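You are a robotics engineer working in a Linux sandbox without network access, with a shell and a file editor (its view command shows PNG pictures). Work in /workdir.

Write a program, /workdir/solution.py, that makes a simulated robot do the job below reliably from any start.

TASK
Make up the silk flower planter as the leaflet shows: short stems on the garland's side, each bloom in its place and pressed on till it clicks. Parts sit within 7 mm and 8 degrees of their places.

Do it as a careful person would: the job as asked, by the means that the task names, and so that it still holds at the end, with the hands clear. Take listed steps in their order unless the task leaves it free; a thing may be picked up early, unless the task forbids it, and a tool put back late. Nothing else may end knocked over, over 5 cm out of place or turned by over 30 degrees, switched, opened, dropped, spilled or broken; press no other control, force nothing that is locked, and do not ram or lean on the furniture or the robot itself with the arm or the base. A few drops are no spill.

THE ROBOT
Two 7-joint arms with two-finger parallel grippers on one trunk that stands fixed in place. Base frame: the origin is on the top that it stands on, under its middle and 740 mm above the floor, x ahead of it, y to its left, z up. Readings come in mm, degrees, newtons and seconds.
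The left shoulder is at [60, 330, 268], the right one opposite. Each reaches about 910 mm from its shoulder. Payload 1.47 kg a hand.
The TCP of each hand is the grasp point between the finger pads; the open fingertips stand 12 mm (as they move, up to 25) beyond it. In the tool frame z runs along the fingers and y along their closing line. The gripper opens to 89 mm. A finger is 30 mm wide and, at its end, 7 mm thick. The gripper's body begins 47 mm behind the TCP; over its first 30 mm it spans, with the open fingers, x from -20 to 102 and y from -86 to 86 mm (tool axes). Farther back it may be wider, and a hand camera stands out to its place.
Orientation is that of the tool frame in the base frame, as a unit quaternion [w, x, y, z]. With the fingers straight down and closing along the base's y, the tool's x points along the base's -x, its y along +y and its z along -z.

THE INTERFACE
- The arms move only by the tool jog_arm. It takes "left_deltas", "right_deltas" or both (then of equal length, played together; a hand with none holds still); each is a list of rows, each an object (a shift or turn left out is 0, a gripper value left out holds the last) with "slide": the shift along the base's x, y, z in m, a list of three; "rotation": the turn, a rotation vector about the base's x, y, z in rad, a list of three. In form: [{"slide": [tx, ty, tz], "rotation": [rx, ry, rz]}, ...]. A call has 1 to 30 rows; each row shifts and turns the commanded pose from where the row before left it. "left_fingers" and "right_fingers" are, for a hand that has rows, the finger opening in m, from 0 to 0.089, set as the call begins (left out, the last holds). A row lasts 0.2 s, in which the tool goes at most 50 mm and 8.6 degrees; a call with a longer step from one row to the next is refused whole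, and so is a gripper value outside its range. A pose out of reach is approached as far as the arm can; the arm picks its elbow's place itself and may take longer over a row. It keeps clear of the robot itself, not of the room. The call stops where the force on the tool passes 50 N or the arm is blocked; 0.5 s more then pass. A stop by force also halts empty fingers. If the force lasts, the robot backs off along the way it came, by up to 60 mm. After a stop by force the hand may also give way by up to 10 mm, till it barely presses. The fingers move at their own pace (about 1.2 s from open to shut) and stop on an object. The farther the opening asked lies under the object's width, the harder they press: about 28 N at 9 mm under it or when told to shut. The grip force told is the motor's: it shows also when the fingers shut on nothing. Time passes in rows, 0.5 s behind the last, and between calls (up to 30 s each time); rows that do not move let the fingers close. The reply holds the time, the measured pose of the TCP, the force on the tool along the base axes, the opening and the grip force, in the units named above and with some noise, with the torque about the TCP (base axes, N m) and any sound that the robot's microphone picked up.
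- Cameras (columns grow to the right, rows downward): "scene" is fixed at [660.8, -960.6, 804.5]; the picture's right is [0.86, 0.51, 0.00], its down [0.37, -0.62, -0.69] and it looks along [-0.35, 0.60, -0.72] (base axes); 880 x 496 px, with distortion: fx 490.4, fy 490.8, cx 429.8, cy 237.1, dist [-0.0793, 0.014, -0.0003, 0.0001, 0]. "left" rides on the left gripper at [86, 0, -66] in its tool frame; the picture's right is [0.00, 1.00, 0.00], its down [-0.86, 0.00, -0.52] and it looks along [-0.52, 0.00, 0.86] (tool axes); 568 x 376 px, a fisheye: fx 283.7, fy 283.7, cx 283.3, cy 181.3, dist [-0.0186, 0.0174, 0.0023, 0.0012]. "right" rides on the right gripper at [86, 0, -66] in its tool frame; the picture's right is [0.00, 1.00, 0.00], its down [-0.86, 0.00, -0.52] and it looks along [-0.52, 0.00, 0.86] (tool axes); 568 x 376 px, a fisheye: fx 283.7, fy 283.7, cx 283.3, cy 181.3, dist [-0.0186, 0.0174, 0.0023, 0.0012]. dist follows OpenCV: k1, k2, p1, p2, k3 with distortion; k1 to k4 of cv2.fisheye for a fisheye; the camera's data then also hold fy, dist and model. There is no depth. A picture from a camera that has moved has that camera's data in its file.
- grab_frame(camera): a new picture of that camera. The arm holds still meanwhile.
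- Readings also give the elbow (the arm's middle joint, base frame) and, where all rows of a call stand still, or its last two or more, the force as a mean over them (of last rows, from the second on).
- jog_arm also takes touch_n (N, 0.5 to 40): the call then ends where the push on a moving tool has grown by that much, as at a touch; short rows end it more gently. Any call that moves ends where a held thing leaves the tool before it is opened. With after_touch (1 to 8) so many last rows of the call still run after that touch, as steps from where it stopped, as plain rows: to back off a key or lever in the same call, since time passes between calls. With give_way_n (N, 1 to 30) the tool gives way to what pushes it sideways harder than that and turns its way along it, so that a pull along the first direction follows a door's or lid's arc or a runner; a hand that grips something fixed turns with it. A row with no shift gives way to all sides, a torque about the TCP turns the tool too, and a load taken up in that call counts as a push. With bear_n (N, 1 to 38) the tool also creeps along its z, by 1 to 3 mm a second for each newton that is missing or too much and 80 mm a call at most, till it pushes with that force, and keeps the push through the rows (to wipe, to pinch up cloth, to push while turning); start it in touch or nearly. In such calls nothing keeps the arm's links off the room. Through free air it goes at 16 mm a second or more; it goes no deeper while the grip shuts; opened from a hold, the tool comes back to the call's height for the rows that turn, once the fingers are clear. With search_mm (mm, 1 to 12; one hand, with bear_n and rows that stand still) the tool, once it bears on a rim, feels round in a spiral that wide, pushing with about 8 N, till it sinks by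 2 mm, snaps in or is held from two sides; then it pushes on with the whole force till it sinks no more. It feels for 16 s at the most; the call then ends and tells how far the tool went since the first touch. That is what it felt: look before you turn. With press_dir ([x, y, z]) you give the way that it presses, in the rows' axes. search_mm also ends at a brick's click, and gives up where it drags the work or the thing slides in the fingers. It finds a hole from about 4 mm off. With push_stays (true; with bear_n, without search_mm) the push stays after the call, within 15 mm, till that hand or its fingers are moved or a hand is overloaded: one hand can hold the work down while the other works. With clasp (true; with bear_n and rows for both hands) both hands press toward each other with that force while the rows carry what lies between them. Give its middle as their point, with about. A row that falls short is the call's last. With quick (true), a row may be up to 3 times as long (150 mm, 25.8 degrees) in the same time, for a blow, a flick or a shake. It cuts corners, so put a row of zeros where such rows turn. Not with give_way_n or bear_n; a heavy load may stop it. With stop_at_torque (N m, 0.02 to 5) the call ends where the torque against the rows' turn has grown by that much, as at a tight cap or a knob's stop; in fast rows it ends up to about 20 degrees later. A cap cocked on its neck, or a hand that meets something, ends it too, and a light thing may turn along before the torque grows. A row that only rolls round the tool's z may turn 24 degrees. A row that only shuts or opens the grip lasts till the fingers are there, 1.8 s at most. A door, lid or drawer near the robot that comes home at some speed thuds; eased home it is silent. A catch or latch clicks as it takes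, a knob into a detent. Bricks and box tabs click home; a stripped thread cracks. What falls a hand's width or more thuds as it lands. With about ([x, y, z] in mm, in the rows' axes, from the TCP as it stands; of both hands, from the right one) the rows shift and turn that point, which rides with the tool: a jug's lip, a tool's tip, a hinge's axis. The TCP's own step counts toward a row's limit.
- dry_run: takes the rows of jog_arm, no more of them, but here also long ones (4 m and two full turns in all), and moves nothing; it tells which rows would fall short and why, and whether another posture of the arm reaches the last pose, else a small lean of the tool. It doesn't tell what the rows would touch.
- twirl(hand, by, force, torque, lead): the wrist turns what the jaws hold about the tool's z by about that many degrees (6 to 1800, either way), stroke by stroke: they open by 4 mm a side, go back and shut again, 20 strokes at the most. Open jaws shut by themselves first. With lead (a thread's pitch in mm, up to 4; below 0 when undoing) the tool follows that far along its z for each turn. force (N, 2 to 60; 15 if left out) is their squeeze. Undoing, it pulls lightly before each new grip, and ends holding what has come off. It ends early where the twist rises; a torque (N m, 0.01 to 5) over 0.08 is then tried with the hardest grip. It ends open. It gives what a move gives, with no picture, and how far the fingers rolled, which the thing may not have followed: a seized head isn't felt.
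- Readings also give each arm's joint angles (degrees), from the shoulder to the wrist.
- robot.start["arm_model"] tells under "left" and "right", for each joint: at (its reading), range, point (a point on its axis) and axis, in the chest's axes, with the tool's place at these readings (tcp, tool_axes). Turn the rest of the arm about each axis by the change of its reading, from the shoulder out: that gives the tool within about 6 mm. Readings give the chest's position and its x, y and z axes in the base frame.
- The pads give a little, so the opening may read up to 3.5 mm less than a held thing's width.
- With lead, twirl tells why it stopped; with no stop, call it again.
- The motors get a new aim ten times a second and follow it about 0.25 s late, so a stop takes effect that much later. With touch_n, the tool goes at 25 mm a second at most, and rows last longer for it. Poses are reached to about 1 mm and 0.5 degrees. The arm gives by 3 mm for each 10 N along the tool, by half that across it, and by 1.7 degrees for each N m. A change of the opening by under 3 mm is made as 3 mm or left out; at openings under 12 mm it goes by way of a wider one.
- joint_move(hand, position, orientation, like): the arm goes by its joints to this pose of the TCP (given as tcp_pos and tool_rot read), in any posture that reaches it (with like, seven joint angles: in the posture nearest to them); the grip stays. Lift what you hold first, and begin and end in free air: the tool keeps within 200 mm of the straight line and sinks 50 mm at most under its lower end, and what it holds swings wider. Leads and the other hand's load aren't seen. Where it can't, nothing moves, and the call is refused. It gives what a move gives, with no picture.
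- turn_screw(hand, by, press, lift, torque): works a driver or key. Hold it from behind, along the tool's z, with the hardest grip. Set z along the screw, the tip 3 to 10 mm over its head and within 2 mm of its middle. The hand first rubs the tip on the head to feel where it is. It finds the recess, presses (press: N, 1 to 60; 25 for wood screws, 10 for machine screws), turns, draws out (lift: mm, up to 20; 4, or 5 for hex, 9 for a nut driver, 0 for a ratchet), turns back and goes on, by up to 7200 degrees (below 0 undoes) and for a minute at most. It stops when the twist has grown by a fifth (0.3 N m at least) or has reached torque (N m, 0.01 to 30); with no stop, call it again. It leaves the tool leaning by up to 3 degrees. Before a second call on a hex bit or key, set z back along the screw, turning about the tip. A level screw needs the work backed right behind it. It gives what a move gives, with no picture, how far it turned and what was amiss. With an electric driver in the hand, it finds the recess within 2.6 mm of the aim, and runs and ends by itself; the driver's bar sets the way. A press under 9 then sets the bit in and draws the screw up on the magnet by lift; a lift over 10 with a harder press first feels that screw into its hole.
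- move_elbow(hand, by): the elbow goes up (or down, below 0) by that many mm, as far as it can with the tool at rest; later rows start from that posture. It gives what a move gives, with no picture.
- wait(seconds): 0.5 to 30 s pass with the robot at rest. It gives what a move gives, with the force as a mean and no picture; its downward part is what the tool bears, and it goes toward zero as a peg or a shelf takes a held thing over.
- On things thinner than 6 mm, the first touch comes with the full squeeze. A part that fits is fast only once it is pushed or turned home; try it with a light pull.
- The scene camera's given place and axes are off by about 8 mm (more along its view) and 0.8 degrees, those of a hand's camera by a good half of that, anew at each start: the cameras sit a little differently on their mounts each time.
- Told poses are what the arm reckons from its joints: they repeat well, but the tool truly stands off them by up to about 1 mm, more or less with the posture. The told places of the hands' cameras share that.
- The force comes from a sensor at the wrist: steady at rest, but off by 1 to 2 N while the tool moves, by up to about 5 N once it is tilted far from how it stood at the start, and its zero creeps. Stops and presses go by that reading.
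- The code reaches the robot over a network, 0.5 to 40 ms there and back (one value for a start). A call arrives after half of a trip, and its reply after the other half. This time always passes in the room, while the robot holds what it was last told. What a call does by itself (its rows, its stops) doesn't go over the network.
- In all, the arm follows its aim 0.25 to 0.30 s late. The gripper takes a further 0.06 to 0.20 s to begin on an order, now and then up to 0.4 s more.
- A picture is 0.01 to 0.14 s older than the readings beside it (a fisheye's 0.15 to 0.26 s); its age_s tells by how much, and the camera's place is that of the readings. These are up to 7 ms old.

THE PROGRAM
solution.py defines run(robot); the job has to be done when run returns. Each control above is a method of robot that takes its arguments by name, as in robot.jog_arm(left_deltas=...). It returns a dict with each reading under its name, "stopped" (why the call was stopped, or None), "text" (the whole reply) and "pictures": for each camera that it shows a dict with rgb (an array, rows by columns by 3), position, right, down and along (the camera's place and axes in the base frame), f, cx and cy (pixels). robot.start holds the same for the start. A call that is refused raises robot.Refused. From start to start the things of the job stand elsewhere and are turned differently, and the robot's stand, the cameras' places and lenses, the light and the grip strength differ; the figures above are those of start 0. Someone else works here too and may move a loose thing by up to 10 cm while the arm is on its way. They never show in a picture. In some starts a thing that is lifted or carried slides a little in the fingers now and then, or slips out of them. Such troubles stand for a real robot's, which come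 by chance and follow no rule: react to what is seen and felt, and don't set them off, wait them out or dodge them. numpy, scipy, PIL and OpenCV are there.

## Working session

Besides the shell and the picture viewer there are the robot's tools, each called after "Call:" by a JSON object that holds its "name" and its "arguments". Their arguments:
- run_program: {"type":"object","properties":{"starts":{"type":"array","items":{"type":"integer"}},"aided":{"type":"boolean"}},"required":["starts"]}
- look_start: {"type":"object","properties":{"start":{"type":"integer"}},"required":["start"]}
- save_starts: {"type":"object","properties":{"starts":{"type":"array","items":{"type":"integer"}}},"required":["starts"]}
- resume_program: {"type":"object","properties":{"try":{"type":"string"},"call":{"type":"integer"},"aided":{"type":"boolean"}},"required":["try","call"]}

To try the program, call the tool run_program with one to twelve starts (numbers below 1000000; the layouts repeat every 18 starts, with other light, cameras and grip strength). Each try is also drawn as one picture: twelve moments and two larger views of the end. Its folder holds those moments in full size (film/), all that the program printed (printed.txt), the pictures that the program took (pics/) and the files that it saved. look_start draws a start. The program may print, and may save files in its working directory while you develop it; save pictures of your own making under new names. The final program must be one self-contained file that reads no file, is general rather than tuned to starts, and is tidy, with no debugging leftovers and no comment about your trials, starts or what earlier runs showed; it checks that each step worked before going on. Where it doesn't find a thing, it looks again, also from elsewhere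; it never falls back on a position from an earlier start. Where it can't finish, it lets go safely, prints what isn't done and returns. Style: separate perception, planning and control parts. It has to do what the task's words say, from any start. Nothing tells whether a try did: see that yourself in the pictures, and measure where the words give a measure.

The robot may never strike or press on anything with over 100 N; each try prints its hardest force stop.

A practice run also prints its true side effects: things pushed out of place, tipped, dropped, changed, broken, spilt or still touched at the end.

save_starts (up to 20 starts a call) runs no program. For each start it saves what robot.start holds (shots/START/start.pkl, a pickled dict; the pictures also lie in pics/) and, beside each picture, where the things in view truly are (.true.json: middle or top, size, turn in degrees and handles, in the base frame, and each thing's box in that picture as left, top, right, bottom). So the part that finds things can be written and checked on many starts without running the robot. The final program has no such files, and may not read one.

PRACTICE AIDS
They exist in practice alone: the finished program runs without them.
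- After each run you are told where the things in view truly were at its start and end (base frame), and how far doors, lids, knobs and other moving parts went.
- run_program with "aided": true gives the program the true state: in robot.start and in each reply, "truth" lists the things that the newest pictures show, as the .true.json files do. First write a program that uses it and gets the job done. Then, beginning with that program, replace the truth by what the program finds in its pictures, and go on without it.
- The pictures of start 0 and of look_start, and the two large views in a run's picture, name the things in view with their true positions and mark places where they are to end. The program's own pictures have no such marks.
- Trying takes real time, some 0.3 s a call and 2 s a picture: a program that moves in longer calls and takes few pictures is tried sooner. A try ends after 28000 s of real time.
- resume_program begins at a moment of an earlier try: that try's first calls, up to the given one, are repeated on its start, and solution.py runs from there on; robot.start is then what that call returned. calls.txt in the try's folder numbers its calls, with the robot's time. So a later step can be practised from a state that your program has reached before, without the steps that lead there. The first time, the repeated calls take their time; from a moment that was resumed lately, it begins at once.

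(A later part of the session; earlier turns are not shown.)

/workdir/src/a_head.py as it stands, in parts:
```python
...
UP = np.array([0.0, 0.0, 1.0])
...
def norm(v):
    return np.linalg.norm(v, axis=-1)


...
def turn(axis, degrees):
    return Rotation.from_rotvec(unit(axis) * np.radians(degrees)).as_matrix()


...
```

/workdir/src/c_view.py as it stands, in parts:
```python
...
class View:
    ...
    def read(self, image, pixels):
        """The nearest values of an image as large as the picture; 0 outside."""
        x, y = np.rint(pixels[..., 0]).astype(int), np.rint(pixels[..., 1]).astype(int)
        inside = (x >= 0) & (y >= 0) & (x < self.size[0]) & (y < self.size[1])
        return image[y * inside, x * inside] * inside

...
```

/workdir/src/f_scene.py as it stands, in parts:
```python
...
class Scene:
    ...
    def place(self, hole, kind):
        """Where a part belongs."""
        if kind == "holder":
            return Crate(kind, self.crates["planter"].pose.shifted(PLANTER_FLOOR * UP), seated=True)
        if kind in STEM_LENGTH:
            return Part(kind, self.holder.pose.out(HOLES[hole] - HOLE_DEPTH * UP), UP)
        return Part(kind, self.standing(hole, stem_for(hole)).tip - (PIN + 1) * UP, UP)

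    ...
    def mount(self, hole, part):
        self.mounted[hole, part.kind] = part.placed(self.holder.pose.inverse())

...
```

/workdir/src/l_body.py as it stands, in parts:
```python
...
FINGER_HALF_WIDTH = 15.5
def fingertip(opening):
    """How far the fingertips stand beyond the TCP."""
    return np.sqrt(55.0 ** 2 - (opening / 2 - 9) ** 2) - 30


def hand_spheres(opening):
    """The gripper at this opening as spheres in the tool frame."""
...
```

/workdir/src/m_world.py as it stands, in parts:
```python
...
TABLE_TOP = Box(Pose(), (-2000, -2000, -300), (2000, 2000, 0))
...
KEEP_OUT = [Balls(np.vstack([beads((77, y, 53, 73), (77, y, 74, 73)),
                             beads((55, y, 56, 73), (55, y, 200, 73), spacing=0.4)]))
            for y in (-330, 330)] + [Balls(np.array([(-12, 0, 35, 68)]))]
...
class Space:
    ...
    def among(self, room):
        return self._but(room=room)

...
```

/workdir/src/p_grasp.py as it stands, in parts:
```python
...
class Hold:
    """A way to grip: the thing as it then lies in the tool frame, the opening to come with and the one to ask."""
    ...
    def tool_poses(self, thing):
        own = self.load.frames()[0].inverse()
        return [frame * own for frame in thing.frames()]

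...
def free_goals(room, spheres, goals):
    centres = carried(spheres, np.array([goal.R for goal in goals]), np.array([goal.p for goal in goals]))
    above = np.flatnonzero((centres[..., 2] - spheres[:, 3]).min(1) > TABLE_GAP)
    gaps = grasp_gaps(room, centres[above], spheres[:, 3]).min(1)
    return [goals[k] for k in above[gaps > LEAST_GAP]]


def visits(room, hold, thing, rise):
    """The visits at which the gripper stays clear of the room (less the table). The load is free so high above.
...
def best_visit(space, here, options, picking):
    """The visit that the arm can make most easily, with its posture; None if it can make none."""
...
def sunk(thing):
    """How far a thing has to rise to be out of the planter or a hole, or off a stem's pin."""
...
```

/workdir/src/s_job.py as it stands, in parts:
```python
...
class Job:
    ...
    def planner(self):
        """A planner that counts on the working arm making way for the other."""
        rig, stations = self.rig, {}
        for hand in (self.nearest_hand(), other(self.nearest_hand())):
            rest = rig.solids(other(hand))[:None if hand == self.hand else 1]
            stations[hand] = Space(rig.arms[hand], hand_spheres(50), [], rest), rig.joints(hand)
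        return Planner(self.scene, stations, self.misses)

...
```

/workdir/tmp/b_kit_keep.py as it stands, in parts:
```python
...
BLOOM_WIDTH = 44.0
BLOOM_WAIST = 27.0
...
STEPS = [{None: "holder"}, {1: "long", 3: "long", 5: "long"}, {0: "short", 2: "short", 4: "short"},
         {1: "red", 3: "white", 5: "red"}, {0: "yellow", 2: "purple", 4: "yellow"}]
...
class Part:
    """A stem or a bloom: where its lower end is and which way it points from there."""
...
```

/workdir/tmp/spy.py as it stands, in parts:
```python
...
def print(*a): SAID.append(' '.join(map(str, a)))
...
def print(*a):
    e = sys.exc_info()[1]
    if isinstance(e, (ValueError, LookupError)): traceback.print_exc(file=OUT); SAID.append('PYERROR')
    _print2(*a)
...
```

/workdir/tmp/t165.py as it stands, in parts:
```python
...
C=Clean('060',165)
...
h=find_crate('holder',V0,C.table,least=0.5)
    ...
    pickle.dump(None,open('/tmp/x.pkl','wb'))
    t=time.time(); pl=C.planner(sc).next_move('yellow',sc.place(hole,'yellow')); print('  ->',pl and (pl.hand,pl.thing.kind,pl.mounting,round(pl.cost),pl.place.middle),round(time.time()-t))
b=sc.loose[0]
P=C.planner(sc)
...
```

View /workdir/tmp/a.png

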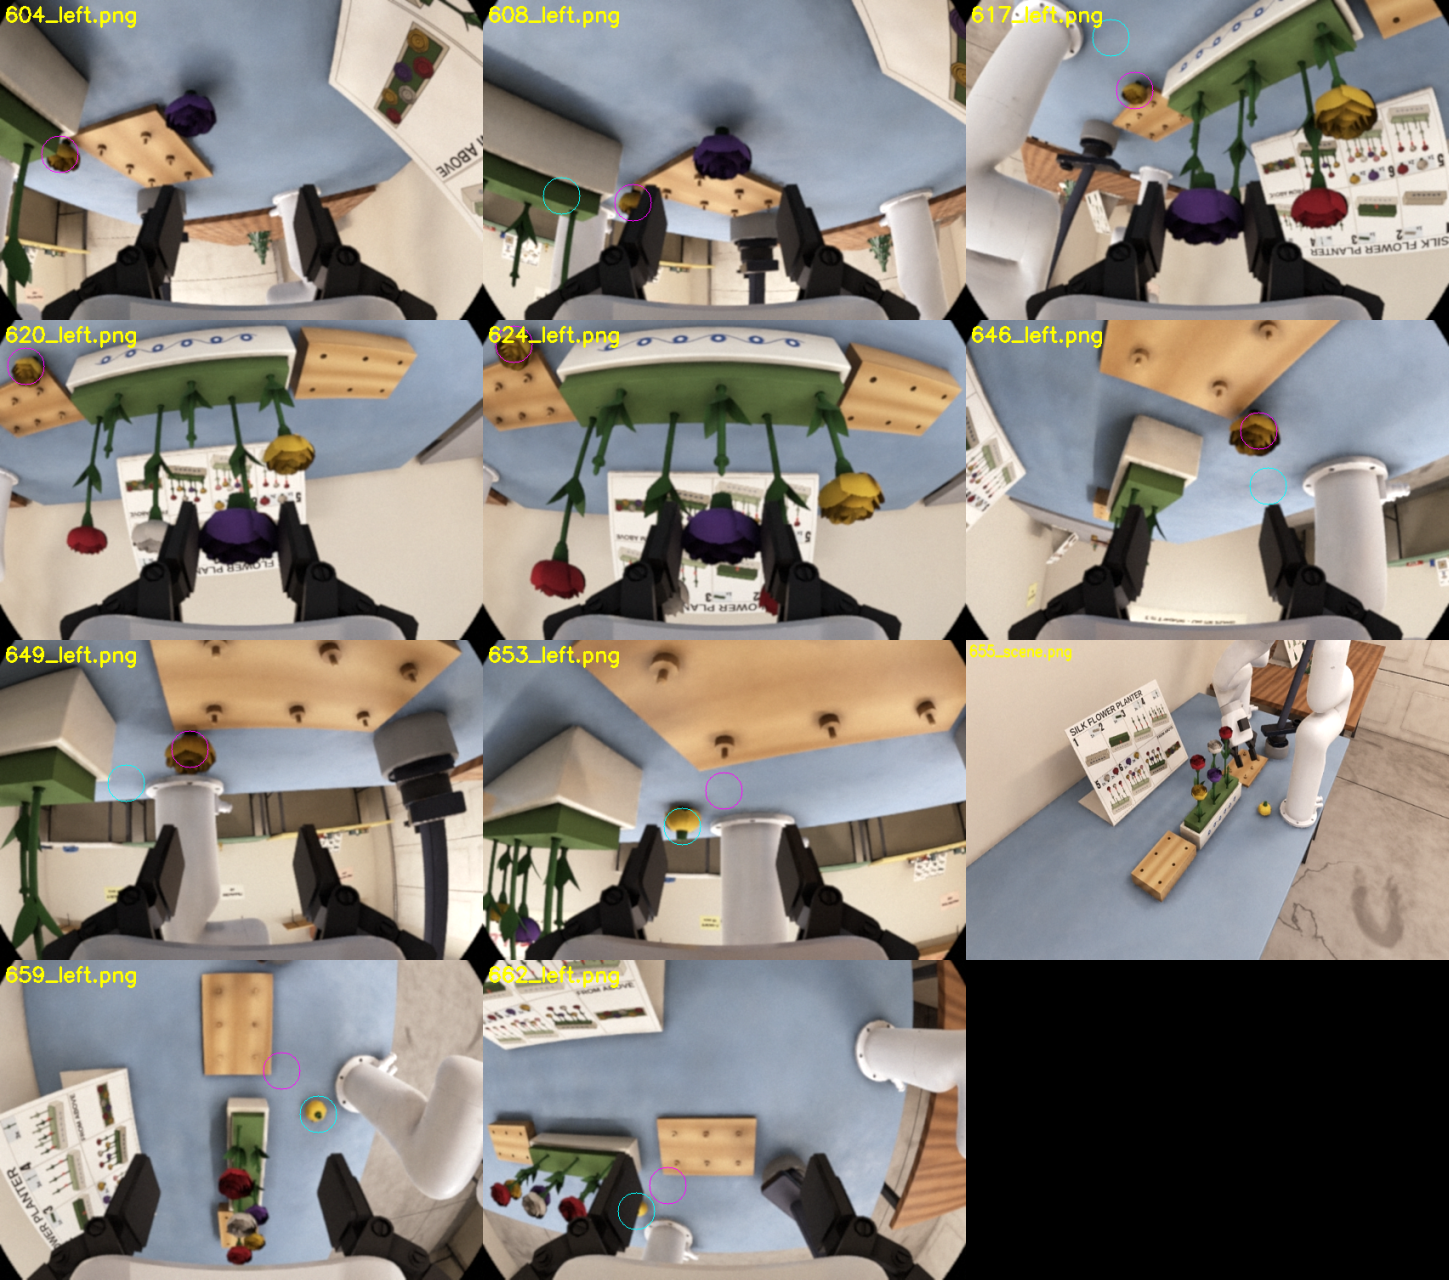

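```bash
cd /workdir && sed -n 1,286p src/b_kit.py
```

```text
# The kit. Boxes are length, width and height; their frame stands under their middle, x along them.
SIZES = {"planter": (270.0, 76.0, 52.0), "holder": (250.0, 56.0, 62.0), "block": (170.0, 104.0, 36.0),
         "board": (190.0, 125.0, 10.0)}
PLANTER_WALL = 8.0
PLANTER_FLOOR = 8.0
HOLES = np.array([(x, -16.0 * (-1) ** i, SIZES["holder"][2]) for i, x in enumerate(np.linspace(-105, 105, 6))])
HOLE_DEPTH = 45.0
LEAFLET = np.array([420.0, 297.0])
LEAFLET_LEAN = 27.0
STEM_LENGTH = {"long": 179.0, "short": 124.0}
STEM_FOOT = 48.0
PIN = 9.0
BLOOMS = ("red", "white", "yellow", "purple")
BLOOM_HEIGHT = 40.0
BLOOM_WIDTH = 44.0
BLOOM_WAIST = 27.0
UPRIGHT, ON_ITS_SIDE, UPSIDE_DOWN = 0, 52, 180
BLOOM_RESTS = {UPRIGHT: BLOOM_WAIST, ON_ITS_SIDE: 20.5, UPSIDE_DOWN: 13.0}  # the waist's height, by lean
SOCKET = [(0, 5.5), (9, 5.5)]
PETALS = [(9.5, 7), (12, 13), (18, 19), (25, 21.5), (33, 21), (39, 14)]

# What the leaflet shows, step by step: the part for each hole. The holder's -y is the garland's side.
STEPS = [{None: "holder"}, {1: "long", 3: "long", 5: "long"}, {0: "short", 2: "short", 4: "short"},
         {1: "red", 3: "white", 5: "red"}, {0: "yellow", 2: "purple", 4: "yellow"}]

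# Colour classes, one bit each. A pixel with none shows nothing that can be told.
TABLE, WHITE, WOOD, OLIVE, GREEN, RED, YELLOW, PURPLE = (1 << bit for bit in range(8))
PALE, BACKGROUND = WHITE | WOOD, TABLE | WHITE | WOOD
COLOURS = {"planter": PALE, "holder": OLIVE | GREEN, "block": PALE, "board": PALE, "leaflet": 255 ^ TABLE,
           "long": GREEN, "short": GREEN, "red": RED, "white": WHITE, "yellow": YELLOW, "purple": PURPLE}


class Box:
    def __init__(self, pose, low, high):
        low, high = np.array(low, float), np.array(high, float)
        self.pose, self.half = pose * Pose((low + high) / 2), (high - low) / 2
        reach = np.abs(self.pose.R) @ self.half
        self.bounds = self.pose.p - reach, self.pose.p + reach

    @classmethod
    def standing(cls, pose, size):
        return cls(pose, (-size[0] / 2, -size[1] / 2, 0), (size[0] / 2, size[1] / 2, size[2]))

    def corners(self):
        return self.pose.out(self.half * list(itertools.product((-1, 1), repeat=3)))

    def distance(self, points):
        over = np.abs(self.pose.into(points)) - self.half
        return norm(np.maximum(over, 0)) + np.minimum(over.max(-1), 0)

    def crossed(self, eye, points):
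        """Where the lines of sight to the points enter the box, as shares of their lengths; infinite if never."""
        start = self.pose.into(eye)
        run = self.pose.into(points) - start + 1e-9
        a, b = (-self.half - start) / run, (self.half - start) / run
        enter, leave = np.minimum(a, b).max(-1), np.maximum(a, b).min(-1)
        return np.where((enter < leave) & (leave > 0), enter, np.inf)


class Turned:
    """A solid of revolution, given by its radius along its axis."""

    def __init__(self, foot, axis, outline):
        self.foot, self.axis, self.outline = np.array(foot, float), unit(axis), np.array(outline, float)
        ends = self.foot + np.outer(self.outline[[0, -1], 0], self.axis)
        radius = self.outline[:, 1].max()
        self.bounds = ends.min(0) - radius, ends.max(0) + radius

    def corners(self):
        ring = heading(np.arange(0, 360, 15.0)) @ axes_from(self.axis, (0.36, 0.48, 0.8)).T
        return np.vstack([self.foot + along * self.axis + radius * ring for along, radius in self.outline])

    def distance(self, points):
        along = (points - self.foot) @ self.axis
        flat = np.stack([along, norm(points - self.foot - along[:, None] * self.axis)], -1)
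        rim = np.vstack([self.outline[0] * [1, 0], self.outline, self.outline[-1] * [1, 0]])
        start, run = rim[:-1], np.diff(rim, axis=0)
        offset = flat[:, None] - start
        share = np.clip((offset * run).sum(-1) / np.maximum((run * run).sum(-1), 1e-9), 0, 1)
        gap = norm(offset - share[..., None] * run).min(1)
        inside = flat[:, 1] < np.interp(along, *self.outline.T, left=-1, right=-1)
        return np.where(inside, -gap, gap)


class Foliage(Turned):
    """Where a stem's leaves may be. They fill little of it."""


class Balls:
    def __init__(self, spheres):
        self.centres, self.radii = spheres[:, :3], spheres[:, 3]
        self.bounds = (self.centres - self.radii[:, None]).min(0), (self.centres + self.radii[:, None]).max(0)

    def distance(self, points):
        return (cdist(points, self.centres) - self.radii).min(1)


FAR = 45.0


def clearance(solids, centres, radii):
    """The gap between each sphere and the nearest solid, FAR at the most."""
    points, reach = centres.reshape(-1, 3), np.broadcast_to(radii, centres.shape[:-1]).ravel()
    gaps = np.full(len(points), FAR)
    low, high = (points - (reach + FAR)[:, None]).T.copy(), (points + (reach + FAR)[:, None]).T.copy()
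    for solid in solids:
        near = np.flatnonzero((low[2] < solid.bounds[1][2]) & (high[2] > solid.bounds[0][2]))
        for k in (0, 1):
            near = near[(low[k, near] < solid.bounds[1][k]) & (high[k, near] > solid.bounds[0][k])]
        if len(near):
            gaps[near] = np.minimum(gaps[near], solid.distance(points[near]) - reach[near])
    return gaps.reshape(centres.shape[:-1])


def beads(*corners, spacing=0.7):
    """Spheres (x, y, z, radius) strung along a line of such spheres."""
    corners = np.array(corners, float)
    strung = [corners[:1]]
    for a, b in zip(corners, corners[1:]):
        count = int(np.ceil(norm(b[:3] - a[:3]) / (spacing * (a[3] + b[3]) / 2)))
        strung.append(np.linspace(a, b, count + 1)[1:])
    return np.vstack(strung)


def placed_spheres(spheres, pose):
    return np.column_stack([pose.out(spheres[:, :3]), spheres[:, 3]])


@dataclass(eq=False)
class Crate:
    """The planter, the holder (seated once it is in the planter), a wooden rack, or the leaflet
    (its frame is under its front edge, y to its back)."""
    kind: str
    pose: Pose
    seated: bool = False

    @property
    def middle(self):
        return self.box.pose.p

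    @property
    def lean(self):
        return angle_between(self.pose.R[:, 2], UP)

    @property
    def overturned(self):
        return self.lean > 50

    @property
    def box(self):
        if self.kind == "leaflet":
            return Box.standing(self.pose * Pose(R=turn((1, 0, 0), -LEAFLET_LEAN)), (LEAFLET[0], 2, LEAFLET[1]))
        return Box.standing(self.pose, SIZES[self.kind])

    def walls(self):
        """What can't be seen through."""
        if self.kind != "planter":
            return [self.box]
        x, y, z = np.array(SIZES["planter"]) * [0.5, 0.5, 1]
        return [Box(self.pose, low, high) for low, high in (
            ((-x, -y, 0), (x, PLANTER_WALL - y, z)), ((-x, y - PLANTER_WALL, 0), (x, y, z)),
            ((-x, -y, 0), (PLANTER_WALL - x, y, z)), ((x - PLANTER_WALL, -y, 0), (x, y, z)),
            ((-x, -y, 0), (x, y, PLANTER_FLOOR)))]

    def solids(self):
        """What can't be moved through: that takes in the board's pegs and the leaflet's stand."""
        if self.kind == "board":
            return [self.box] + [Turned(self.pose.out((x, y, 0)), UP, [(0, 6), (17, 6), (17.1, 2), (25, 2)])
                                 for x in (-62, 0, 62) for y in (-32, 32)]
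        if self.kind == "leaflet":
            return [Box(self.box.pose, -self.box.half - 4, self.box.half + [4, 150, 4])]
        return self.walls()

    def pieces(self):
        """Convex pieces to look for, each with its colours and how exactly it is known."""
        if self.seated:
            x, y, z = np.array(SIZES["holder"]) * [0.5, 0.5, 1]
            return [(Box(self.pose, (-x, -y, SIZES["planter"][2] - PLANTER_FLOOR), (x, y, z)), OLIVE, 0.8)]
        return [(self.box, COLOURS[self.kind], 0.4)]

    def probes(self):
        """Points that show its colour from all sides."""
        return self.box.pose.out(0.85 * self.box.half * grid((-1, -0.5, 0, 0.5, 1), (-1, 0, 1), (0, 1)).reshape(-1, 3))

    def spheres(self):
        length, width, height = SIZES[self.kind]
        end, side = length / 2 - 12, width / 2 - 12
        rows = [beads((-end, y, z, 16), (end, y, z, 16), spacing=1.4) for y in (-side, side) for z in (13, height - 13)]
        return placed_spheres(np.vstack(rows), self.pose)

    def placed(self, pose):
        return replace(self, pose=pose * self.pose)

    def rolled(self, degrees):
        """Turned about its long axis."""
        return self.placed(Pose().turned(turn(self.pose.R[:, 0], degrees), self.middle))

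    def frames(self):
        """Its frame, and the others in which it looks the same."""
        return [self.pose * upright((0, 0, 0), yaw) for yaw in (0, 180)]

    def motion_to(self, other):
        return min(other.frames(), key=lambda frame: frame.gap(self.pose)[1]) * self.pose.inverse()


@dataclass(eq=False)
class Part:
    """A stem or a bloom: where its lower end is and which way it points from there."""
    kind: str
    foot: np.ndarray
    axis: np.ndarray

    @property
    def is_stem(self):
        return self.kind in STEM_LENGTH

    @property
    def length(self):
        return STEM_LENGTH.get(self.kind, BLOOM_HEIGHT)

    @property
    def tip(self):
        return self.at(self.length)

    @property
    def middle(self):
        return self.at(self.length / 2 if self.is_stem else BLOOM_WAIST)

    @property
    def lean(self):
        return angle_between(self.axis, UP)

    @property
    def overturned(self):
        return not self.is_stem and self.lean > 110

    def at(self, along):
        return self.foot + np.multiply.outer(along, self.axis)

    def _turned(self, outline):
        return Turned(self.foot, self.axis, outline)

    def leaves(self):
        return Foliage(self.foot, self.axis, [(self.length - 70, 3), (self.length - 42, 22), (self.length - 39, 22)])

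    def solids(self):
        if not self.is_stem:
            return [self._turned(SOCKET + PETALS)]
        end = self.length
        return [self._turned([(0, 4), (STEM_FOOT, 4), (STEM_FOOT + 1, 3), (end - 15, 3), (end - 12, 5), (end - PIN, 5),
                              (end - PIN + 0.1, 2), (end, 2)]), self.leaves()]

    def pieces(self):
        """Convex pieces to look for, each with its colours and how exactly it is known."""
        if not self.is_stem:
            return [(self._turned(PETALS), COLOURS[self.kind], 1.2), (self._turned(SOCKET), GREEN | OLIVE, 0.4)]
        end = self.length
        outlines = [[(0, 1.5), (2, 3), (5, 4), (STEM_FOOT, 4)], [(STEM_FOOT, 3), (end - 68, 3)],
                    [(end - 45, 3), (end - 14, 3)], [(end - 14, 3), (end - 11, 5), (end - PIN, 5)],
                    [(end - PIN, 2), (end - 2, 2), (end, 0.8)]]
        return [(self._turned(outline), GREEN, 0.25) for outline in outlines]

    def probes(self):
        """Points that show its colour from all sides."""
        if self.is_stem:
            return self.at(np.linspace(8, self.length - 12, 14))
        return self.middle + 7 * grid(*[(-1, 1)] * 3).reshape(-1, 3)

    def spheres(self):
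        if self.is_stem:
            return np.vstack([beads((*self.at(4.0), 4), (*self.at(self.length - 4), 4), spacing=2),
                              [(*self.at(self.length - 48), 20)]])
        return np.array([(*self.at(5.5), 5.5), (*self.at(BLOOM_WAIST), 22)])

    def placed(self, pose):
        return Part(self.kind, pose.out(self.foot), pose.R @ self.axis)

    def frames(self):
        """Frames at its foot, with z along it, all round. The first has a level x."""
        first = Pose(self.foot, axes_from(self.axis, np.cross(UP, self.axis) + [0, 1e-6, 0]))
        return [first * upright((0, 0, 0), roll) for roll in np.arange(0, 360, 7.5)]

    def motion_to(self, other):
        return Pose(other.foot, turn_between(self.axis, other.axis)) * Pose(-self.foot)
```

```bash
cd /workdir && cat src/l_body.py && cat > tmp/t165c.py <<'EOF'
exec(open('/workdir/tmp/t165.py').read().split("b=sc.loose[0]")[0].replace("t=time.time(); pl=","pl=None; 0 and ").replace("; print('  ->'","; 0 and print('  ->'"))
b=sc.loose[0]
sc.mount([k for st in STEPS[3:] for k,kind in st.items() if kind=='yellow' and norm(sc.place(k,kind).middle-sc.loose[1].middle)<30][0],sc.loose[1]); sc.loose=[b]
P=C.planner(sc)
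room=sc.room([b])
for slant in (180,172,165,155,145,135,125,116,105,-172,-165,-155,-146,-135,-125,-115):
  for skew in (0,-20,20):
    axis = turn((0, 1, 0), slant) @ turn((1, 0, 0), skew) @ -UP
    fam=[]
    for inset, opening in itertools.product((11, 7,4), (62, 53)):
        point = np.array([(inset - FINGER_HALF_WIDTH) * np.sign(slant), 0, fingertip(BLOOM_WIDTH) - inset])
        fam.append(Hold(Part(b.kind, point - BLOOM_WAIST * axis, axis), opening, 33, 0))
    n=[len(free_goals(room+KEEP_OUT,hand_spheres(h.opening),h.tool_poses(b))) for h in fam]
    vs=[visits(room,h,b,sunk(b)+14) for h in fam]
    v=sum(vs,[])
    if sum(n): print(slant,skew,n,[len(x) for x in vs],[(x:=best_visit(s.among(room+[TABLE_TOP]),q,v,True)) and round(x.cost) for s,q in P.stations.values()])
EOF
timeout 560 python tmp/t165c.py
```

```text
def mirrored(spheres, signs):
    return np.vstack([spheres, spheres * [*signs, 1]])


# The right arm's foot and first six links, from the shoulder, with all joints at 0. The left is its mirror image.
LINK_SPHERES = [
    beads((0, 0, -250, 52), (0, 0, -130, 50)),
    beads((0, 0, -90, 50), (0, 0, 0, 52)),
    beads((0, 82, 0, 54), (0, 78, 85, 48), (0, 0, 110, 50), (0, 0, 170, 47)),
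    beads((0, 0, 205, 47), (52, 0, 293, 52)),
    beads((52, -82, 293, 52), (-20, -75, 355, 46), (-25, 0, 385, 46), (-25, 0, 440, 44)),
    beads((-25, 0, 470, 43), (-25, -50, 530, 38), (-25, -58, 635, 42)),
    beads((-25, 12, 635, 44), (-101, 0, 630, 44), (-101, 0, 700, 41)),
]
BACK_OF_HAND = np.vstack([
    beads((0, 0, -175, 40), (0, 0, -150, 39)),
    mirrored(beads((0, 16, -125, 37), (2, 22, -95, 31), (4, 28, -70, 26)), (1, -1, 1)),
    beads((4, -40, -59, 13), (4, 40, -59, 13), spacing=1.6),
    mirrored(beads((-10, -40, -56, 11), (-10, 40, -56, 11), spacing=1.3) - [4, 0, 0, 0], (-1, 1, 1)) + [4, 0, 0, 0],
    mirrored(beads((-45, 7, -110, 17), (-45, 7, -92, 17), spacing=1.2), (1, -1, 1)),
    beads((42, 0, -118, 9), (76, 0, -94, 9), spacing=1.6),
    [(91, 0, -81, 20), (0, -44, -166, 12), (0, 44, -166, 12)],
])
FINGER_HALF_WIDTH = 15.5


def fingertip(opening):
    """How far the fingertips stand beyond the TCP."""
    return np.sqrt(55.0 ** 2 - (opening / 2 - 9) ** 2) - 30


def hand_spheres(opening):
    """The gripper at this opening as spheres in the tool frame."""
    y, tip = opening / 2, fingertip(opening)
    pad = [(x, y + 3.3, tip - z, 3.5) for x in np.linspace(-12.3, 12.3, 5) for z in np.linspace(3.3, 36, 6)]
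    crank = np.interp(opening, (0, 44, 89), (44, 62, 78)), np.interp(opening, (0, 8, 44, 89), (-43, -45, -51, -70))
    finger = np.vstack([
        pad,
        [(x, y + thick, tip - 0.3, 0.3)
         for x in (0.3 - FINGER_HALF_WIDTH, FINGER_HALF_WIDTH - 0.3) for thick in (0.3, 6.2)],
        beads((0, y + 6, tip - 15, 8), (0, y + 6, tip - 36, 8), spacing=1.3),
        mirrored(beads((7, y + 11, tip - 45, 8), (7, 20, -75, 8), spacing=2.0)[:3], (-1, 1, 1)),
        beads((0, y + 19, tip - 53, 8), (0, *crank, 8), (0, 46, crank[1] - 14, 8), spacing=9),
        [(0, (y + 19 + crank[0]) / 2, (tip - 53 + crank[1]) / 2, 8)],
    ])
    return np.vstack([BACK_OF_HAND, mirrored(finger, (1, -1, 1))])


70
[-1145.29  -254.68] [287.9  584.42]
[] 10 [('yellow', array([172.39, 299.78,  12.04]), 180), ('yellow', array([415.8 , 360.82, 167.81]), 0)]
145 0 [0, 0, 4, 4, 6, 6] [0, 0, 2, 2, 2, 2] [None, None]
-165 0 [5, 0, 5, 5, 6, 6] [4, 0, 3, 3, 4, 4] [None, None]
-155 0 [0, 0, 2, 2, 2, 2] [0, 0, 2, 2, 2, 2] [None, None]
-146 0 [0, 0, 1, 1, 0, 0] [0, 0, 0, 0, 0, 0] [None, None]
```

```bash
cd /workdir && cat src/r_rig.py src/f_scene.py
```

```text
# ======================================================================================
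# Control
# ======================================================================================

WIDE_OPEN = 88.0
WIDTHS = {"holder": (53.5, 65), "long": (3.5, 11), "short": (3.5, 11), **dict.fromkeys(BLOOMS, (34.5, 49))}


def other(hand):
    return HANDS[1 - HANDS.index(hand)]


class Rig:
    """The robot's readings, cameras and plain moves."""

    def __init__(self, robot):
        self.robot, self.state = robot, robot.start
        self.arms = {hand: Arm(hand, self.state["arm_model"][hand], self.state["chest position"]) for hand in HANDS}
        self.shoulders = [arm.shoulder for arm in self.arms.values()]
        self.cameras = {name: Camera() for name in ("scene", *HANDS)}
        self.loads = dict.fromkeys(HANDS)

    def joints(self, hand):
        return np.array(self.state[hand + "_joint angles"], float)

    def pose(self, hand):
        axes = Rotation.from_quat(np.roll(self.state[hand + "_tool_rot"], -1)).as_matrix()
        return Pose(self.state[hand + "_tcp_pos"], axes)

    def opening(self, hand):
        return float(np.clip(self.state[hand + "_grip_width"], 0, 89))

    def force(self, hand):
        return np.array(self.state[hand + "_force"], float)

    def heard(self, sound):
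        return any(sound in line for line in self.state["text"].splitlines() if "heard" in line)

    def grips(self, hand, kind):
        """Whether the fingers press on something as wide as a thing of this kind."""
        low, high = WIDTHS[kind]
        return low < self.opening(hand) < high and self.state[hand + "_grip_force"] > 5

    def held(self):
        """The loads by hand, as they now lie in the room."""
        return {hand: load.placed(self.pose(hand)) for hand, load in self.loads.items() if load}

    def tool_spheres(self, hand):
        load = self.loads[hand]
        return np.vstack([hand_spheres(self.opening(hand))] + ([load.spheres()] if load else []))

    def solids(self, hand, berth=35.0):
        return self.arms[hand].solids(self.joints(hand), self.tool_spheres(hand), berth)

    def space(self, hand, room, tool_spheres=None):
        tool_spheres = self.tool_spheres(hand) if tool_spheres is None else tool_spheres
        return Space(self.arms[hand], tool_spheres, room, self.solids(other(hand)))

    def photo(self, camera):
        self.state = self.robot.wait(seconds=0.5)
        picture = self.robot.grab_frame(camera=camera)["pictures"][camera]
        spheres, grippers = [POLE_SPHERES], {}
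        for hand in HANDS:
            *links, _ = self.solids(hand, berth=0)
            grippers[hand] = placed_spheres(hand_spheres(self.opening(hand)), self.pose(hand)) + [0, 0, 0, 1]
            spheres += [np.column_stack([balls.centres, balls.radii + 6]) for balls in links]
            spheres += [grippers[hand], self.arms[hand].flange]
            if self.loads[hand]:
                spheres.append(placed_spheres(self.loads[hand].spheres(), self.pose(hand)) + [0, 0, 0, 2])
        tool = self.pose(camera) if camera in HANDS else None
        return View(picture, self.cameras[camera], np.vstack(spheres), tool, grippers.get(camera))

    def travel(self, space, goal):
        """Go by the joints to a posture, round whatever is in the way."""
        hand = space.arm.hand
        for _ in range(4):
            path = route(space, self.joints(hand), goal)
            if path is None:
                break
            if all(self._swing(space.arm, corner, corner is path[-1]) for corner in path):
                return
        raise NoWay(f"the {hand} arm finds no free way")

    def _swing(self, arm, goal, last):
        """One straight line of the joints, in steps that the arm accepts. False if it takes a posture of its own."""
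        start = self.joints(arm.hand)
        stops = list(np.linspace(goal, start, int(effort(start, goal) / 55) + 2)[:-1])
        while stops:
            q = stops[-1]
            if not self._joint_move(arm, q):
                if effort(start, q) > 8:
                    stops.append((start + q) / 2)
                    continue
                self.glide(arm.hand, arm.pose(q), leeway=16.0)
            start = stops.pop()
            planned, taken = arm.link_centres(*arm.links([q, self.joints(arm.hand)]))[:, arm.link_of >= 3]
            if norm(planned - taken).max() > 60 and (stops or not last):
                return False
        return True

    def _joint_move(self, arm, q):
        pose = arm.pose(q)
        try:
            self.state = self.robot.joint_move(
                hand=arm.hand, position=pose.p.tolist(), like=q.tolist(),
                orientation=np.roll(Rotation.from_matrix(pose.R).as_quat(), 1).tolist())
        except self.robot.Refused:
            return False
        self._check_move(arm.hand)
        return True

    def _check_move(self, hand):
        """Nothing but a touch that was asked for should end a move early."""
        stopped = self.state["stopped"]
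        if stopped and "left the tool" in stopped:
            raise Trouble(f"the load has slipped out of the {hand} hand")
        if stopped and "as was asked" not in stopped:
            raise Bump(f"the {hand} arm was held up: {stopped}")

    def jog(self, hand, rows, **options):
        self.state = self.robot.jog_arm(**{hand + "_deltas": rows}, **options)

    def feel(self, hand, goal, touch, creep=0.0):
        """Go in a straight line, slowly over the last mm, till something pushes back. Returns the way that is left."""
        start = self.pose(hand)
        distance, angle = start.gap(goal)
        slow = np.linspace(min(creep, distance), 0, int(min(creep, distance) / 1.5) + 2 if creep else 1)
        brisk = np.linspace(distance, slow[0], int(max((distance - slow[0]) / 20, angle / 6)) + 2)
        shares = -np.diff(np.concatenate([brisk, slow[1:]])) / max(distance, 1e-6)
        turns = np.where(np.arange(len(shares)) < len(brisk) - 1, 1 / (len(brisk) - 1), 0)
        spin = Rotation.from_matrix(goal.R @ start.R.T).as_rotvec()
        rows = [{"slide": (share * (goal.p - start.p) / 1000).tolist(), "rotation": (part * spin).tolist()}
                for share, part in zip(shares, turns)]
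        self.jog(hand, rows, touch_n=touch)
        self._check_move(hand)
        return (goal.p - self.pose(hand).p) @ unit(goal.p - start.p)

    def glide(self, hand, goal, touch=8.0, leeway=4.0):
        """Go in a straight line through what should be free air."""
        for _ in range(2):
            self.feel(hand, goal, touch)
            distance, angle = self.pose(hand).gap(goal)
            if self.state["stopped"] or distance < 2.5 and angle < 2:
                break
        if distance > leeway or angle > 0.75 * leeway:
            trouble = Trouble if self.state["stopped"] else NoWay
            raise trouble(f"the {hand} hand came to a stop {distance:.0f} mm from its aim")

    def shift(self, hand, by):
        """A plain short move, which may press on something."""
        self.jog(hand, [{"slide": (np.asarray(by) / 1000).tolist()}])
        self._check_move(hand)

    def fingers(self, hand, opening):
        self.jog(hand, [{"slide": [0, 0, 0]}], **{hand + "_fingers": opening / 1000})
        return self.opening(hand)


@dataclass
class Scene:
    """What is known of the things on the table. Mounted parts are kept by (hole, kind), in the holder's frame.

    A hole is unchecked from when a stem is brought to it till it has been looked at closely."""
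    table: Table
    fixtures: list
    crates: dict = field(default_factory=dict)
    loose: list = field(default_factory=list)
    mounted: dict = field(default_factory=dict)
    unchecked: set = field(default_factory=set)
    views: list = field(default_factory=list)
    garland_known: bool = False

    @property
    def holder(self):
        return self.crates["holder"]

    @property
    def seated(self):
        return "holder" in self.crates and self.holder.seated

    def things(self):
        return [*self.crates.values(), *self.loose, *(self.standing(*key) for key in self.mounted)]

    def room(self, without=()):
        """The solids that stand on the table, and the wall."""
        things = [thing for thing in self.things() if thing not in without]
        return self.table.wall() + [solid for thing in things for solid in thing.solids()]

    def walls(self, without=None):
        return [wall for crate in self.crates.values() if crate is not without for wall in crate.walls()]

    def bloom_boxes(self, half):
        return [Box(Pose(part.middle), [-half] * 3, [half] * 3) for part in self.things() if part.kind in BLOOMS]

    def ground(self, point):
        """The height of the top under a point."""
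        boxes = [crate.box for kind, crate in self.crates.items() if kind in ("block", "board", "holder")]
        tops = [box.bounds[1][2] for box in boxes if box.distance(np.array([*point[:2], box.pose.p[2]])) < 0]
        return max(tops, default=0.0)

    def standing(self, hole, kind):
        return self.mounted[hole, kind].placed(self.holder.pose)

    def place(self, hole, kind):
        """Where a part belongs."""
        if kind == "holder":
            return Crate(kind, self.crates["planter"].pose.shifted(PLANTER_FLOOR * UP), seated=True)
        if kind in STEM_LENGTH:
            return Part(kind, self.holder.pose.out(HOLES[hole] - HOLE_DEPTH * UP), UP)
        return Part(kind, self.standing(hole, stem_for(hole)).tip - (PIN + 1) * UP, UP)

    def open_steps(self):
        """For each of the leaflet's steps that isn't done, the parts still wanted, by hole."""
        steps = [{hole: kind for hole, kind in step.items()
                  if not ((hole, kind) in self.mounted or kind == "holder" and self.seated)}
                 for step in STEPS]
        return [step for step in steps if step]

    def wanted(self):
        return Counter(kind for step in self.open_steps() for kind in step.values() if kind != "holder")

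    def unseen(self, held=()):
        """The kinds of things that should be on the table, unless they are held, and have not been found."""
        wanted = Counter(["holder", "planter", "leaflet", "block", "board"]) + self.wanted()
        return list((wanted - Counter(thing.kind for thing in [*self.crates.values(), *self.loose, *held])).elements())

    def add(self, thing):
        if isinstance(thing, Crate):
            self.crates[thing.kind] = thing
        else:
            self.loose.append(thing)

    def remove(self, thing):
        if isinstance(thing, Crate):
            del self.crates[thing.kind]
        else:
            self.loose.remove(thing)

    def mount(self, hole, part):
        self.mounted[hole, part.kind] = part.placed(self.holder.pose.inverse())

    def take_stock(self, views):
        """Find everything afresh in pictures of the whole table."""
        self.views = views
        self._find_crates(views)
        for hole in self.unchecked:
            self.mount(hole, self.place(hole, stem_for(hole)))
        for hole, kind in list(self.mounted):
            part = self.standing(hole, kind)
            if (presence(part, views, self.walls()) < -0.2
                    or hole in self.unchecked and stem_at(part, views, self.walls())[1] < 0.25):
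                del self.mounted[hole, kind]
        standing = [solid for key in self.mounted for solid in self.standing(*key).solids()]
        hull = Hull(views, self.table, self.crates.values(), self.fixtures + standing)
        self.loose = []
        for part in find_stems(hull) + [bloom for kind in BLOOMS for bloom in find_blooms(hull, kind)]:
            ground = self.ground(part.middle)
            if not part.is_stem and part.middle[2] - ground < BLOOM_WAIST - 4:
                part, _ = study_bloom(part, views, self.walls(), ground)
            if sum(part.kind == known.kind for known in self.loose) < self.wanted()[part.kind]:
                self.loose.append(part)

    def _find_crates(self, views):
        """A crate that is too much hidden to be found is kept where it was, as long as its colour shows there."""
        former = self.crates
        if self.garland_known:
            self._follow_planter(views)
        else:
            holder = find_holder(views, self.table, PLANTER_FLOOR if self.seated else 0.0)
            self.crates = {"holder": holder} if holder else {}
        for kind in ("leaflet", "planter", "block", "board"):
            walls = [known.box for known in self.crates.values()]
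            if kind == "planter" and self.seated:
                crate = planter_round(self.holder)
            else:
                crate = find_crate(kind, views, self.table, walls)
            if kind in former and (crate is None or norm(crate.middle - former[kind].middle) > 150):
                crate = former[kind] if presence(former[kind], views, walls) > 0 else crate
            if crate:
                self.crates[kind] = fit_rim(crate, views) if kind == "planter" else crate

    def _follow_planter(self, views):
        """Keep the seated holder where it is known to be, unless the views show it elsewhere."""
        holder, count = fit_holes(self.holder, views)
        if count < 8:
            holder = find_crate("holder", views, self.table, floor=PLANTER_FLOOR, least=0.6) or self.holder
            holder = self.holder.placed(self.holder.motion_to(fit_holes(holder, views, reach=14)[0]))
        distance, angle = holder.pose.gap(self.holder.pose)
        self.crates = {"holder": holder if distance > 6 or angle > 3 else self.holder}

    def confirm(self, views, near, reach=260.0):
        """Make sure that the things near a point are still where they were seen."""
        for thing in self.things():
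            if norm(thing.middle - near) < reach and thing.kind != "leaflet":
                if presence(thing, views, self.walls(thing)) < (0 if isinstance(thing, Crate) else -0.3):
                    raise Trouble(f"{name(thing)} is no longer where it was seen")

    def restudy(self, thing, views):
        """Place a loose thing anew by close pictures."""
        walls = self.walls(thing)
        if thing.kind == "holder" and thing.lean < 3:
            seen, count = fit_holes(thing, views, reach=12, doubt=(10, 10, 3, 1, 1, 5))
            sure = count >= 3
        elif thing.kind == "holder":
            seen, share = study_holder(thing, views, walls)
            sure = share > 0.25
        elif thing.is_stem:
            seen, share, _ = best_stem(thing.middle, thing.axis, views, walls, [thing.kind])
            sure = share > 0.3
        else:
            seen, share = study_bloom(thing, views, walls, self.ground(thing.middle))
            sure = share > 0.3
        if not sure:
            raise Trouble(f"{name(thing)} is not made out from close by")
        self.remove(thing)
        self.add(seen)
        return seen

    def restudy_holder(self, views):
        """Place the seated holder anew by its empty holes."""
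        holder, count = fit_holes(self.holder, views, reach=9, doubt=(3, 3, 1, 0.05, 0.05, 1))
        if not count:
            raise Trouble("the holder's holes are not where they were seen")
        self.crates["holder"] = holder

    def restudy_stem(self, hole, views):
        """Place a mounted stem anew; it may lean a little in its hole."""
        stem = self.standing(hole, stem_for(hole))
        walls, pivot = self.walls() + self.bloom_boxes(17), Pose(stem.at(HOLE_DEPTH))
        stem, share = fit(stem, views, walls, (2, 2, 1.5, 1, 1, 1e-3), pivot, reaches=(6, 3, 2))
        if share < 0.25:
            raise Trouble(f"the stem in hole {hole} is not where it was seen")
        self.mount(hole, stem)

    def check_hole(self, hole, views):
        """Count the stem in a hole as mounted if close pictures show it at the bottom, and else as loose."""
        place = self.place(hole, stem_for(hole))
        stem, share = stem_at(place, views, self.walls())
        self.unchecked.remove(hole)
        del self.mounted[hole, place.kind]
        if share < 0.35:
            raise Trouble(f"no stem is seen standing in hole {hole}")
        if abs(stem.tip[2] - place.tip[2]) < 5:
            self.mount(hole, stem)
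        else:
            self.add(stem)

    def turn_to_garland(self, views):
        """Set the holder's -y on the garland's side, if the views tell which that is."""
        planter = Crate("planter", self.holder.placed(self.holder.motion_to(self.crates["planter"])).pose)
        side = garland_side(planter, views, self.walls(self.crates["planter"]) + self.bloom_boxes(24))
        self.garland_known = abs(side) >= 1
        if side >= 1:
            self.crates["holder"] = replace(self.holder, pose=self.holder.frames()[1])


def stem_for(hole):
    return "long" if hole % 2 else "short"


def name(thing):
    return f"the {thing.kind}" + (" stem" if thing.kind in STEM_LENGTH else " bloom" if thing.kind in BLOOMS else "")
```

```bash
cd /workdir && cat src/a_head.py && cat build.sh && cat tmp/sub.py && ls tmp/*.py | tr '\n' ' ' && ls shots | wc -l && for d in runs/0{38,47,48,57,58,60}_*; do if ! grep -q "made up" $d/printed.txt; then echo $d; grep -c Trouble $d/printed.txt; grep Trouble $d/printed.txt | sort | uniq -c | sort -rn | head -3; fi; done
```

```text
"""Make up the silk flower planter with a two-armed robot.

Units are mm, degrees and newtons; places are in the base frame unless said otherwise.
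The file has four parts: geometry, perception, planning and control.
"""
import copy
import itertools
import weakref
from collections import Counter
from dataclasses import dataclass, field, replace

import cv2
import numpy as np
from scipy import ndimage, optimize
from scipy.spatial.distance import cdist
from scipy.spatial.transform import Rotation

UP = np.array([0.0, 0.0, 1.0])
HANDS = ("left", "right")
RANDOM = np.random.default_rng(0)


class Trouble(Exception):
    """A step did not work out; the text says what was seen or felt."""


class NoWay(Trouble):
    """An arm can't get to where it should, though it has touched nothing."""


class Bump(Trouble):
    """An arm has run into something, which must not happen again and again."""


class Misfit(Trouble):
    """The load does not go to its place as it is held. Nothing hints that other things have moved."""


# ======================================================================================
# Geometry
# ======================================================================================

def unit(v):
    v = np.asarray(v, float)
    return v / np.maximum(np.linalg.norm(v, axis=-1, keepdims=True), 1e-12)


def norm(v):
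    return np.linalg.norm(v, axis=-1)


def grid(*axes):
    return np.stack(np.meshgrid(*axes, indexing="ij"), -1).astype(float)


def heading(degrees):
    """The level unit vector at this angle from the base's x."""
    a = np.radians(degrees)
    return np.stack([np.cos(a), np.sin(a), np.zeros_like(a)], -1)


def bearing(v):
    return np.degrees(np.arctan2(v[1], v[0]))


def level(v):
    return np.asarray(v, float) * [1.0, 1.0, 0.0]


def turn(axis, degrees):
    return Rotation.from_rotvec(unit(axis) * np.radians(degrees)).as_matrix()


def angle_between(a, b):
    return np.degrees(np.arccos(np.clip(np.sum(unit(a) * unit(b), -1), -1, 1)))


def turn_between(a, b):
    """The smallest turn that takes direction a to direction b."""
    return turn(np.cross(a, b), angle_between(a, b))


def axes_from(z, x):
    """Right-handed axes (as columns) with this z, and x as near to the given one as can be."""
    z = unit(z)
    x = unit(np.asarray(x, float) - z * np.dot(x, z))
    return np.column_stack([x, np.cross(z, x), z])


class Pose:
    """A rigid placement: origin p and axes R (as columns)."""

    def __init__(self, p=(0, 0, 0), R=np.eye(3)):
        self.p, self.R = np.array(p, float), np.array(R, float)

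    def __mul__(self, other):
        return Pose(self.p + self.R @ other.p, self.R @ other.R)

    def inverse(self):
        return Pose(-self.R.T @ self.p, self.R.T)

    def out(self, points):
        """From this frame to its parent."""
        return np.asarray(points, float) @ self.R.T + self.p

    def into(self, points):
        """From the parent to this frame."""
        return (np.asarray(points, float) - self.p) @ self.R

    def shifted(self, shift):
        return Pose(self.p + shift, self.R)

    def turned(self, R, about):
        return Pose(about + R @ (self.p - about), R @ self.R)

    def gap(self, other):
        """Distance and angle to another pose."""
        angle = Rotation.from_matrix(other.R @ self.R.T).magnitude()
        return norm(other.p - self.p), np.degrees(angle)

    def toward(self, other, share):
        spin = Rotation.from_matrix(other.R @ self.R.T).as_rotvec()
        return Pose(self.p + share * (other.p - self.p),
                    Rotation.from_rotvec(share * spin).as_matrix() @ self.R)

    def nudged(self, six):
        """Shifted (mm) and turned (degrees) by six small numbers in its own axes."""
        return self * Pose(six[:3], Rotation.from_rotvec(np.radians(six[3:])).as_matrix())


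def upright(p, yaw):
    return Pose(p, turn(UP, yaw))


#!/bin/bash
cd /workdir; cat "$@" > solution.py; python3 -m py_compile solution.py
def sub(f,a,b):
    f='/workdir/src/'+f; s=open(f).read(); assert s.count(a)==1,(f,s.count(a),a); open(f,'w').write(s.replace(a,b))
tmp/b_kit_keep.py tmp/before_wrap.py tmp/cam.py tmp/clean.py tmp/clean_bak10.py tmp/col1.py tmp/dev.py tmp/devs.py tmp/devs2.py tmp/devs3.py tmp/e.py tmp/e1.py tmp/e2.py tmp/e2b.py tmp/e2c.py tmp/e2d.py tmp/e2e.py tmp/e2f.py tmp/e3.py tmp/e4.py tmp/e5.py tmp/ed.py tmp/exp.py tmp/exp1.py tmp/g.py tmp/kin0.py tmp/lay.py tmp/leaf.py tmp/lib0.py tmp/meas.py tmp/meas_p.py tmp/mkres.py tmp/model.py tmp/mont.py tmp/mp.py tmp/ov.py tmp/p1.py tmp/p2.py tmp/p3.py tmp/probe_stats.py tmp/q.py tmp/res.py tmp/room.py tmp/seq.py tmp/solution_018.py tmp/spy.py tmp/sub.py tmp/t1.py tmp/t10.py tmp/t108.py tmp/t11.py tmp/t12.py tmp/t125.py tmp/t125b.py tmp/t125c.py tmp/t13.py tmp/t131.py tmp/t131b.py tmp/t131c.py tmp/t131d.py tmp/t138.py tmp/t14.py tmp/t15.py tmp/t16.py tmp/t165.py tmp/t165b.py tmp/t165c.py tmp/t2.py tmp/t3.py tmp/t4.py tmp/t5.py tmp/t6.py tmp/t7.py tmp/t8.py tmp/t9.py tmp/t_106.py tmp/t_bind.py tmp/t_hand.py tmp/t_hand2.py tmp/t_leaf.py tmp/t_lean.py tmp/t_meas.py tmp/t_order.py tmp/t_pole.py tmp/t_puts.py tmp/t_speed.py tmp/t_tab2.py tmp/t_table.py tmp/t_tables.py tmp/t_twist.py tmp/tr.py tmp/v1.py tmp/v2.py tmp/v3.py tmp/w1.py tmp/w10.py tmp/w11.py tmp/w12.py tmp/w13.py tmp/w14.py tmp/w2.py tmp/w3.py tmp/w4.py tmp/w5.py tmp/w6.py tmp/w7.py tmp/w8.py tmp/w9.py 180
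runs/038_start106
15
      8 Trouble: the red bloom can't be brought to its place as it is held.
      6 Trouble: not found: white.
      1 Trouble: the red bloom has shifted in the hand.
runs/038_start99
15
      9 Trouble: the left arm finds no free way.
      6 Trouble: no free place is found to look from.
runs/047_start108
4
      2 Trouble: the right arm was stopped on its way: stopped (right hand): the held thing left the tool; the commanded pose is now the measured one.
      1 Trouble: the yellow bloom did not come along.
      1 Trouble: the fingers closed to 0 mm on the long stem.
runs/048_start125
15
     12 Trouble: no way is found to bring the purple bloom to its place.
      1 Trouble: the short stem sticks 10 mm above its place.
      1 Trouble: the left arm was stopped: stopped in row 2 (left hand): the held thing left the tool; the commanded pose is now the measured one.
runs/048_start126
15
      6 Trouble: the left arm was stopped on its way: stopped (left hand): the force on the tool passed its limit at 50 N (the readings are from after the stop); the commanded pose is now the measured one.
      1 Trouble: the left arm was stopped on its way: stopped (left hand): the force on the tool passed its limit at 80 N (the readings are from after the stop); the commanded pose is now the measured one.
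      1 Trouble: the left arm was stopped on its way: stopped (left hand): the force on the tool passed its limit at 77 N (the readings are from after the stop); the commanded pose is now the measured one.
runs/048_start131
15
     13 Trouble: no way is found to bring the short stem to its place.
      1 Trouble: the short stem is no longer where it was seen.
      1 Trouble: no stem is seen standing in hole 4.
runs/060_start165
15
     14 Trouble: no way is found to bring the yellow bloom to its place.
      1 Trouble: the yellow bloom is no longer where it was seen.
```

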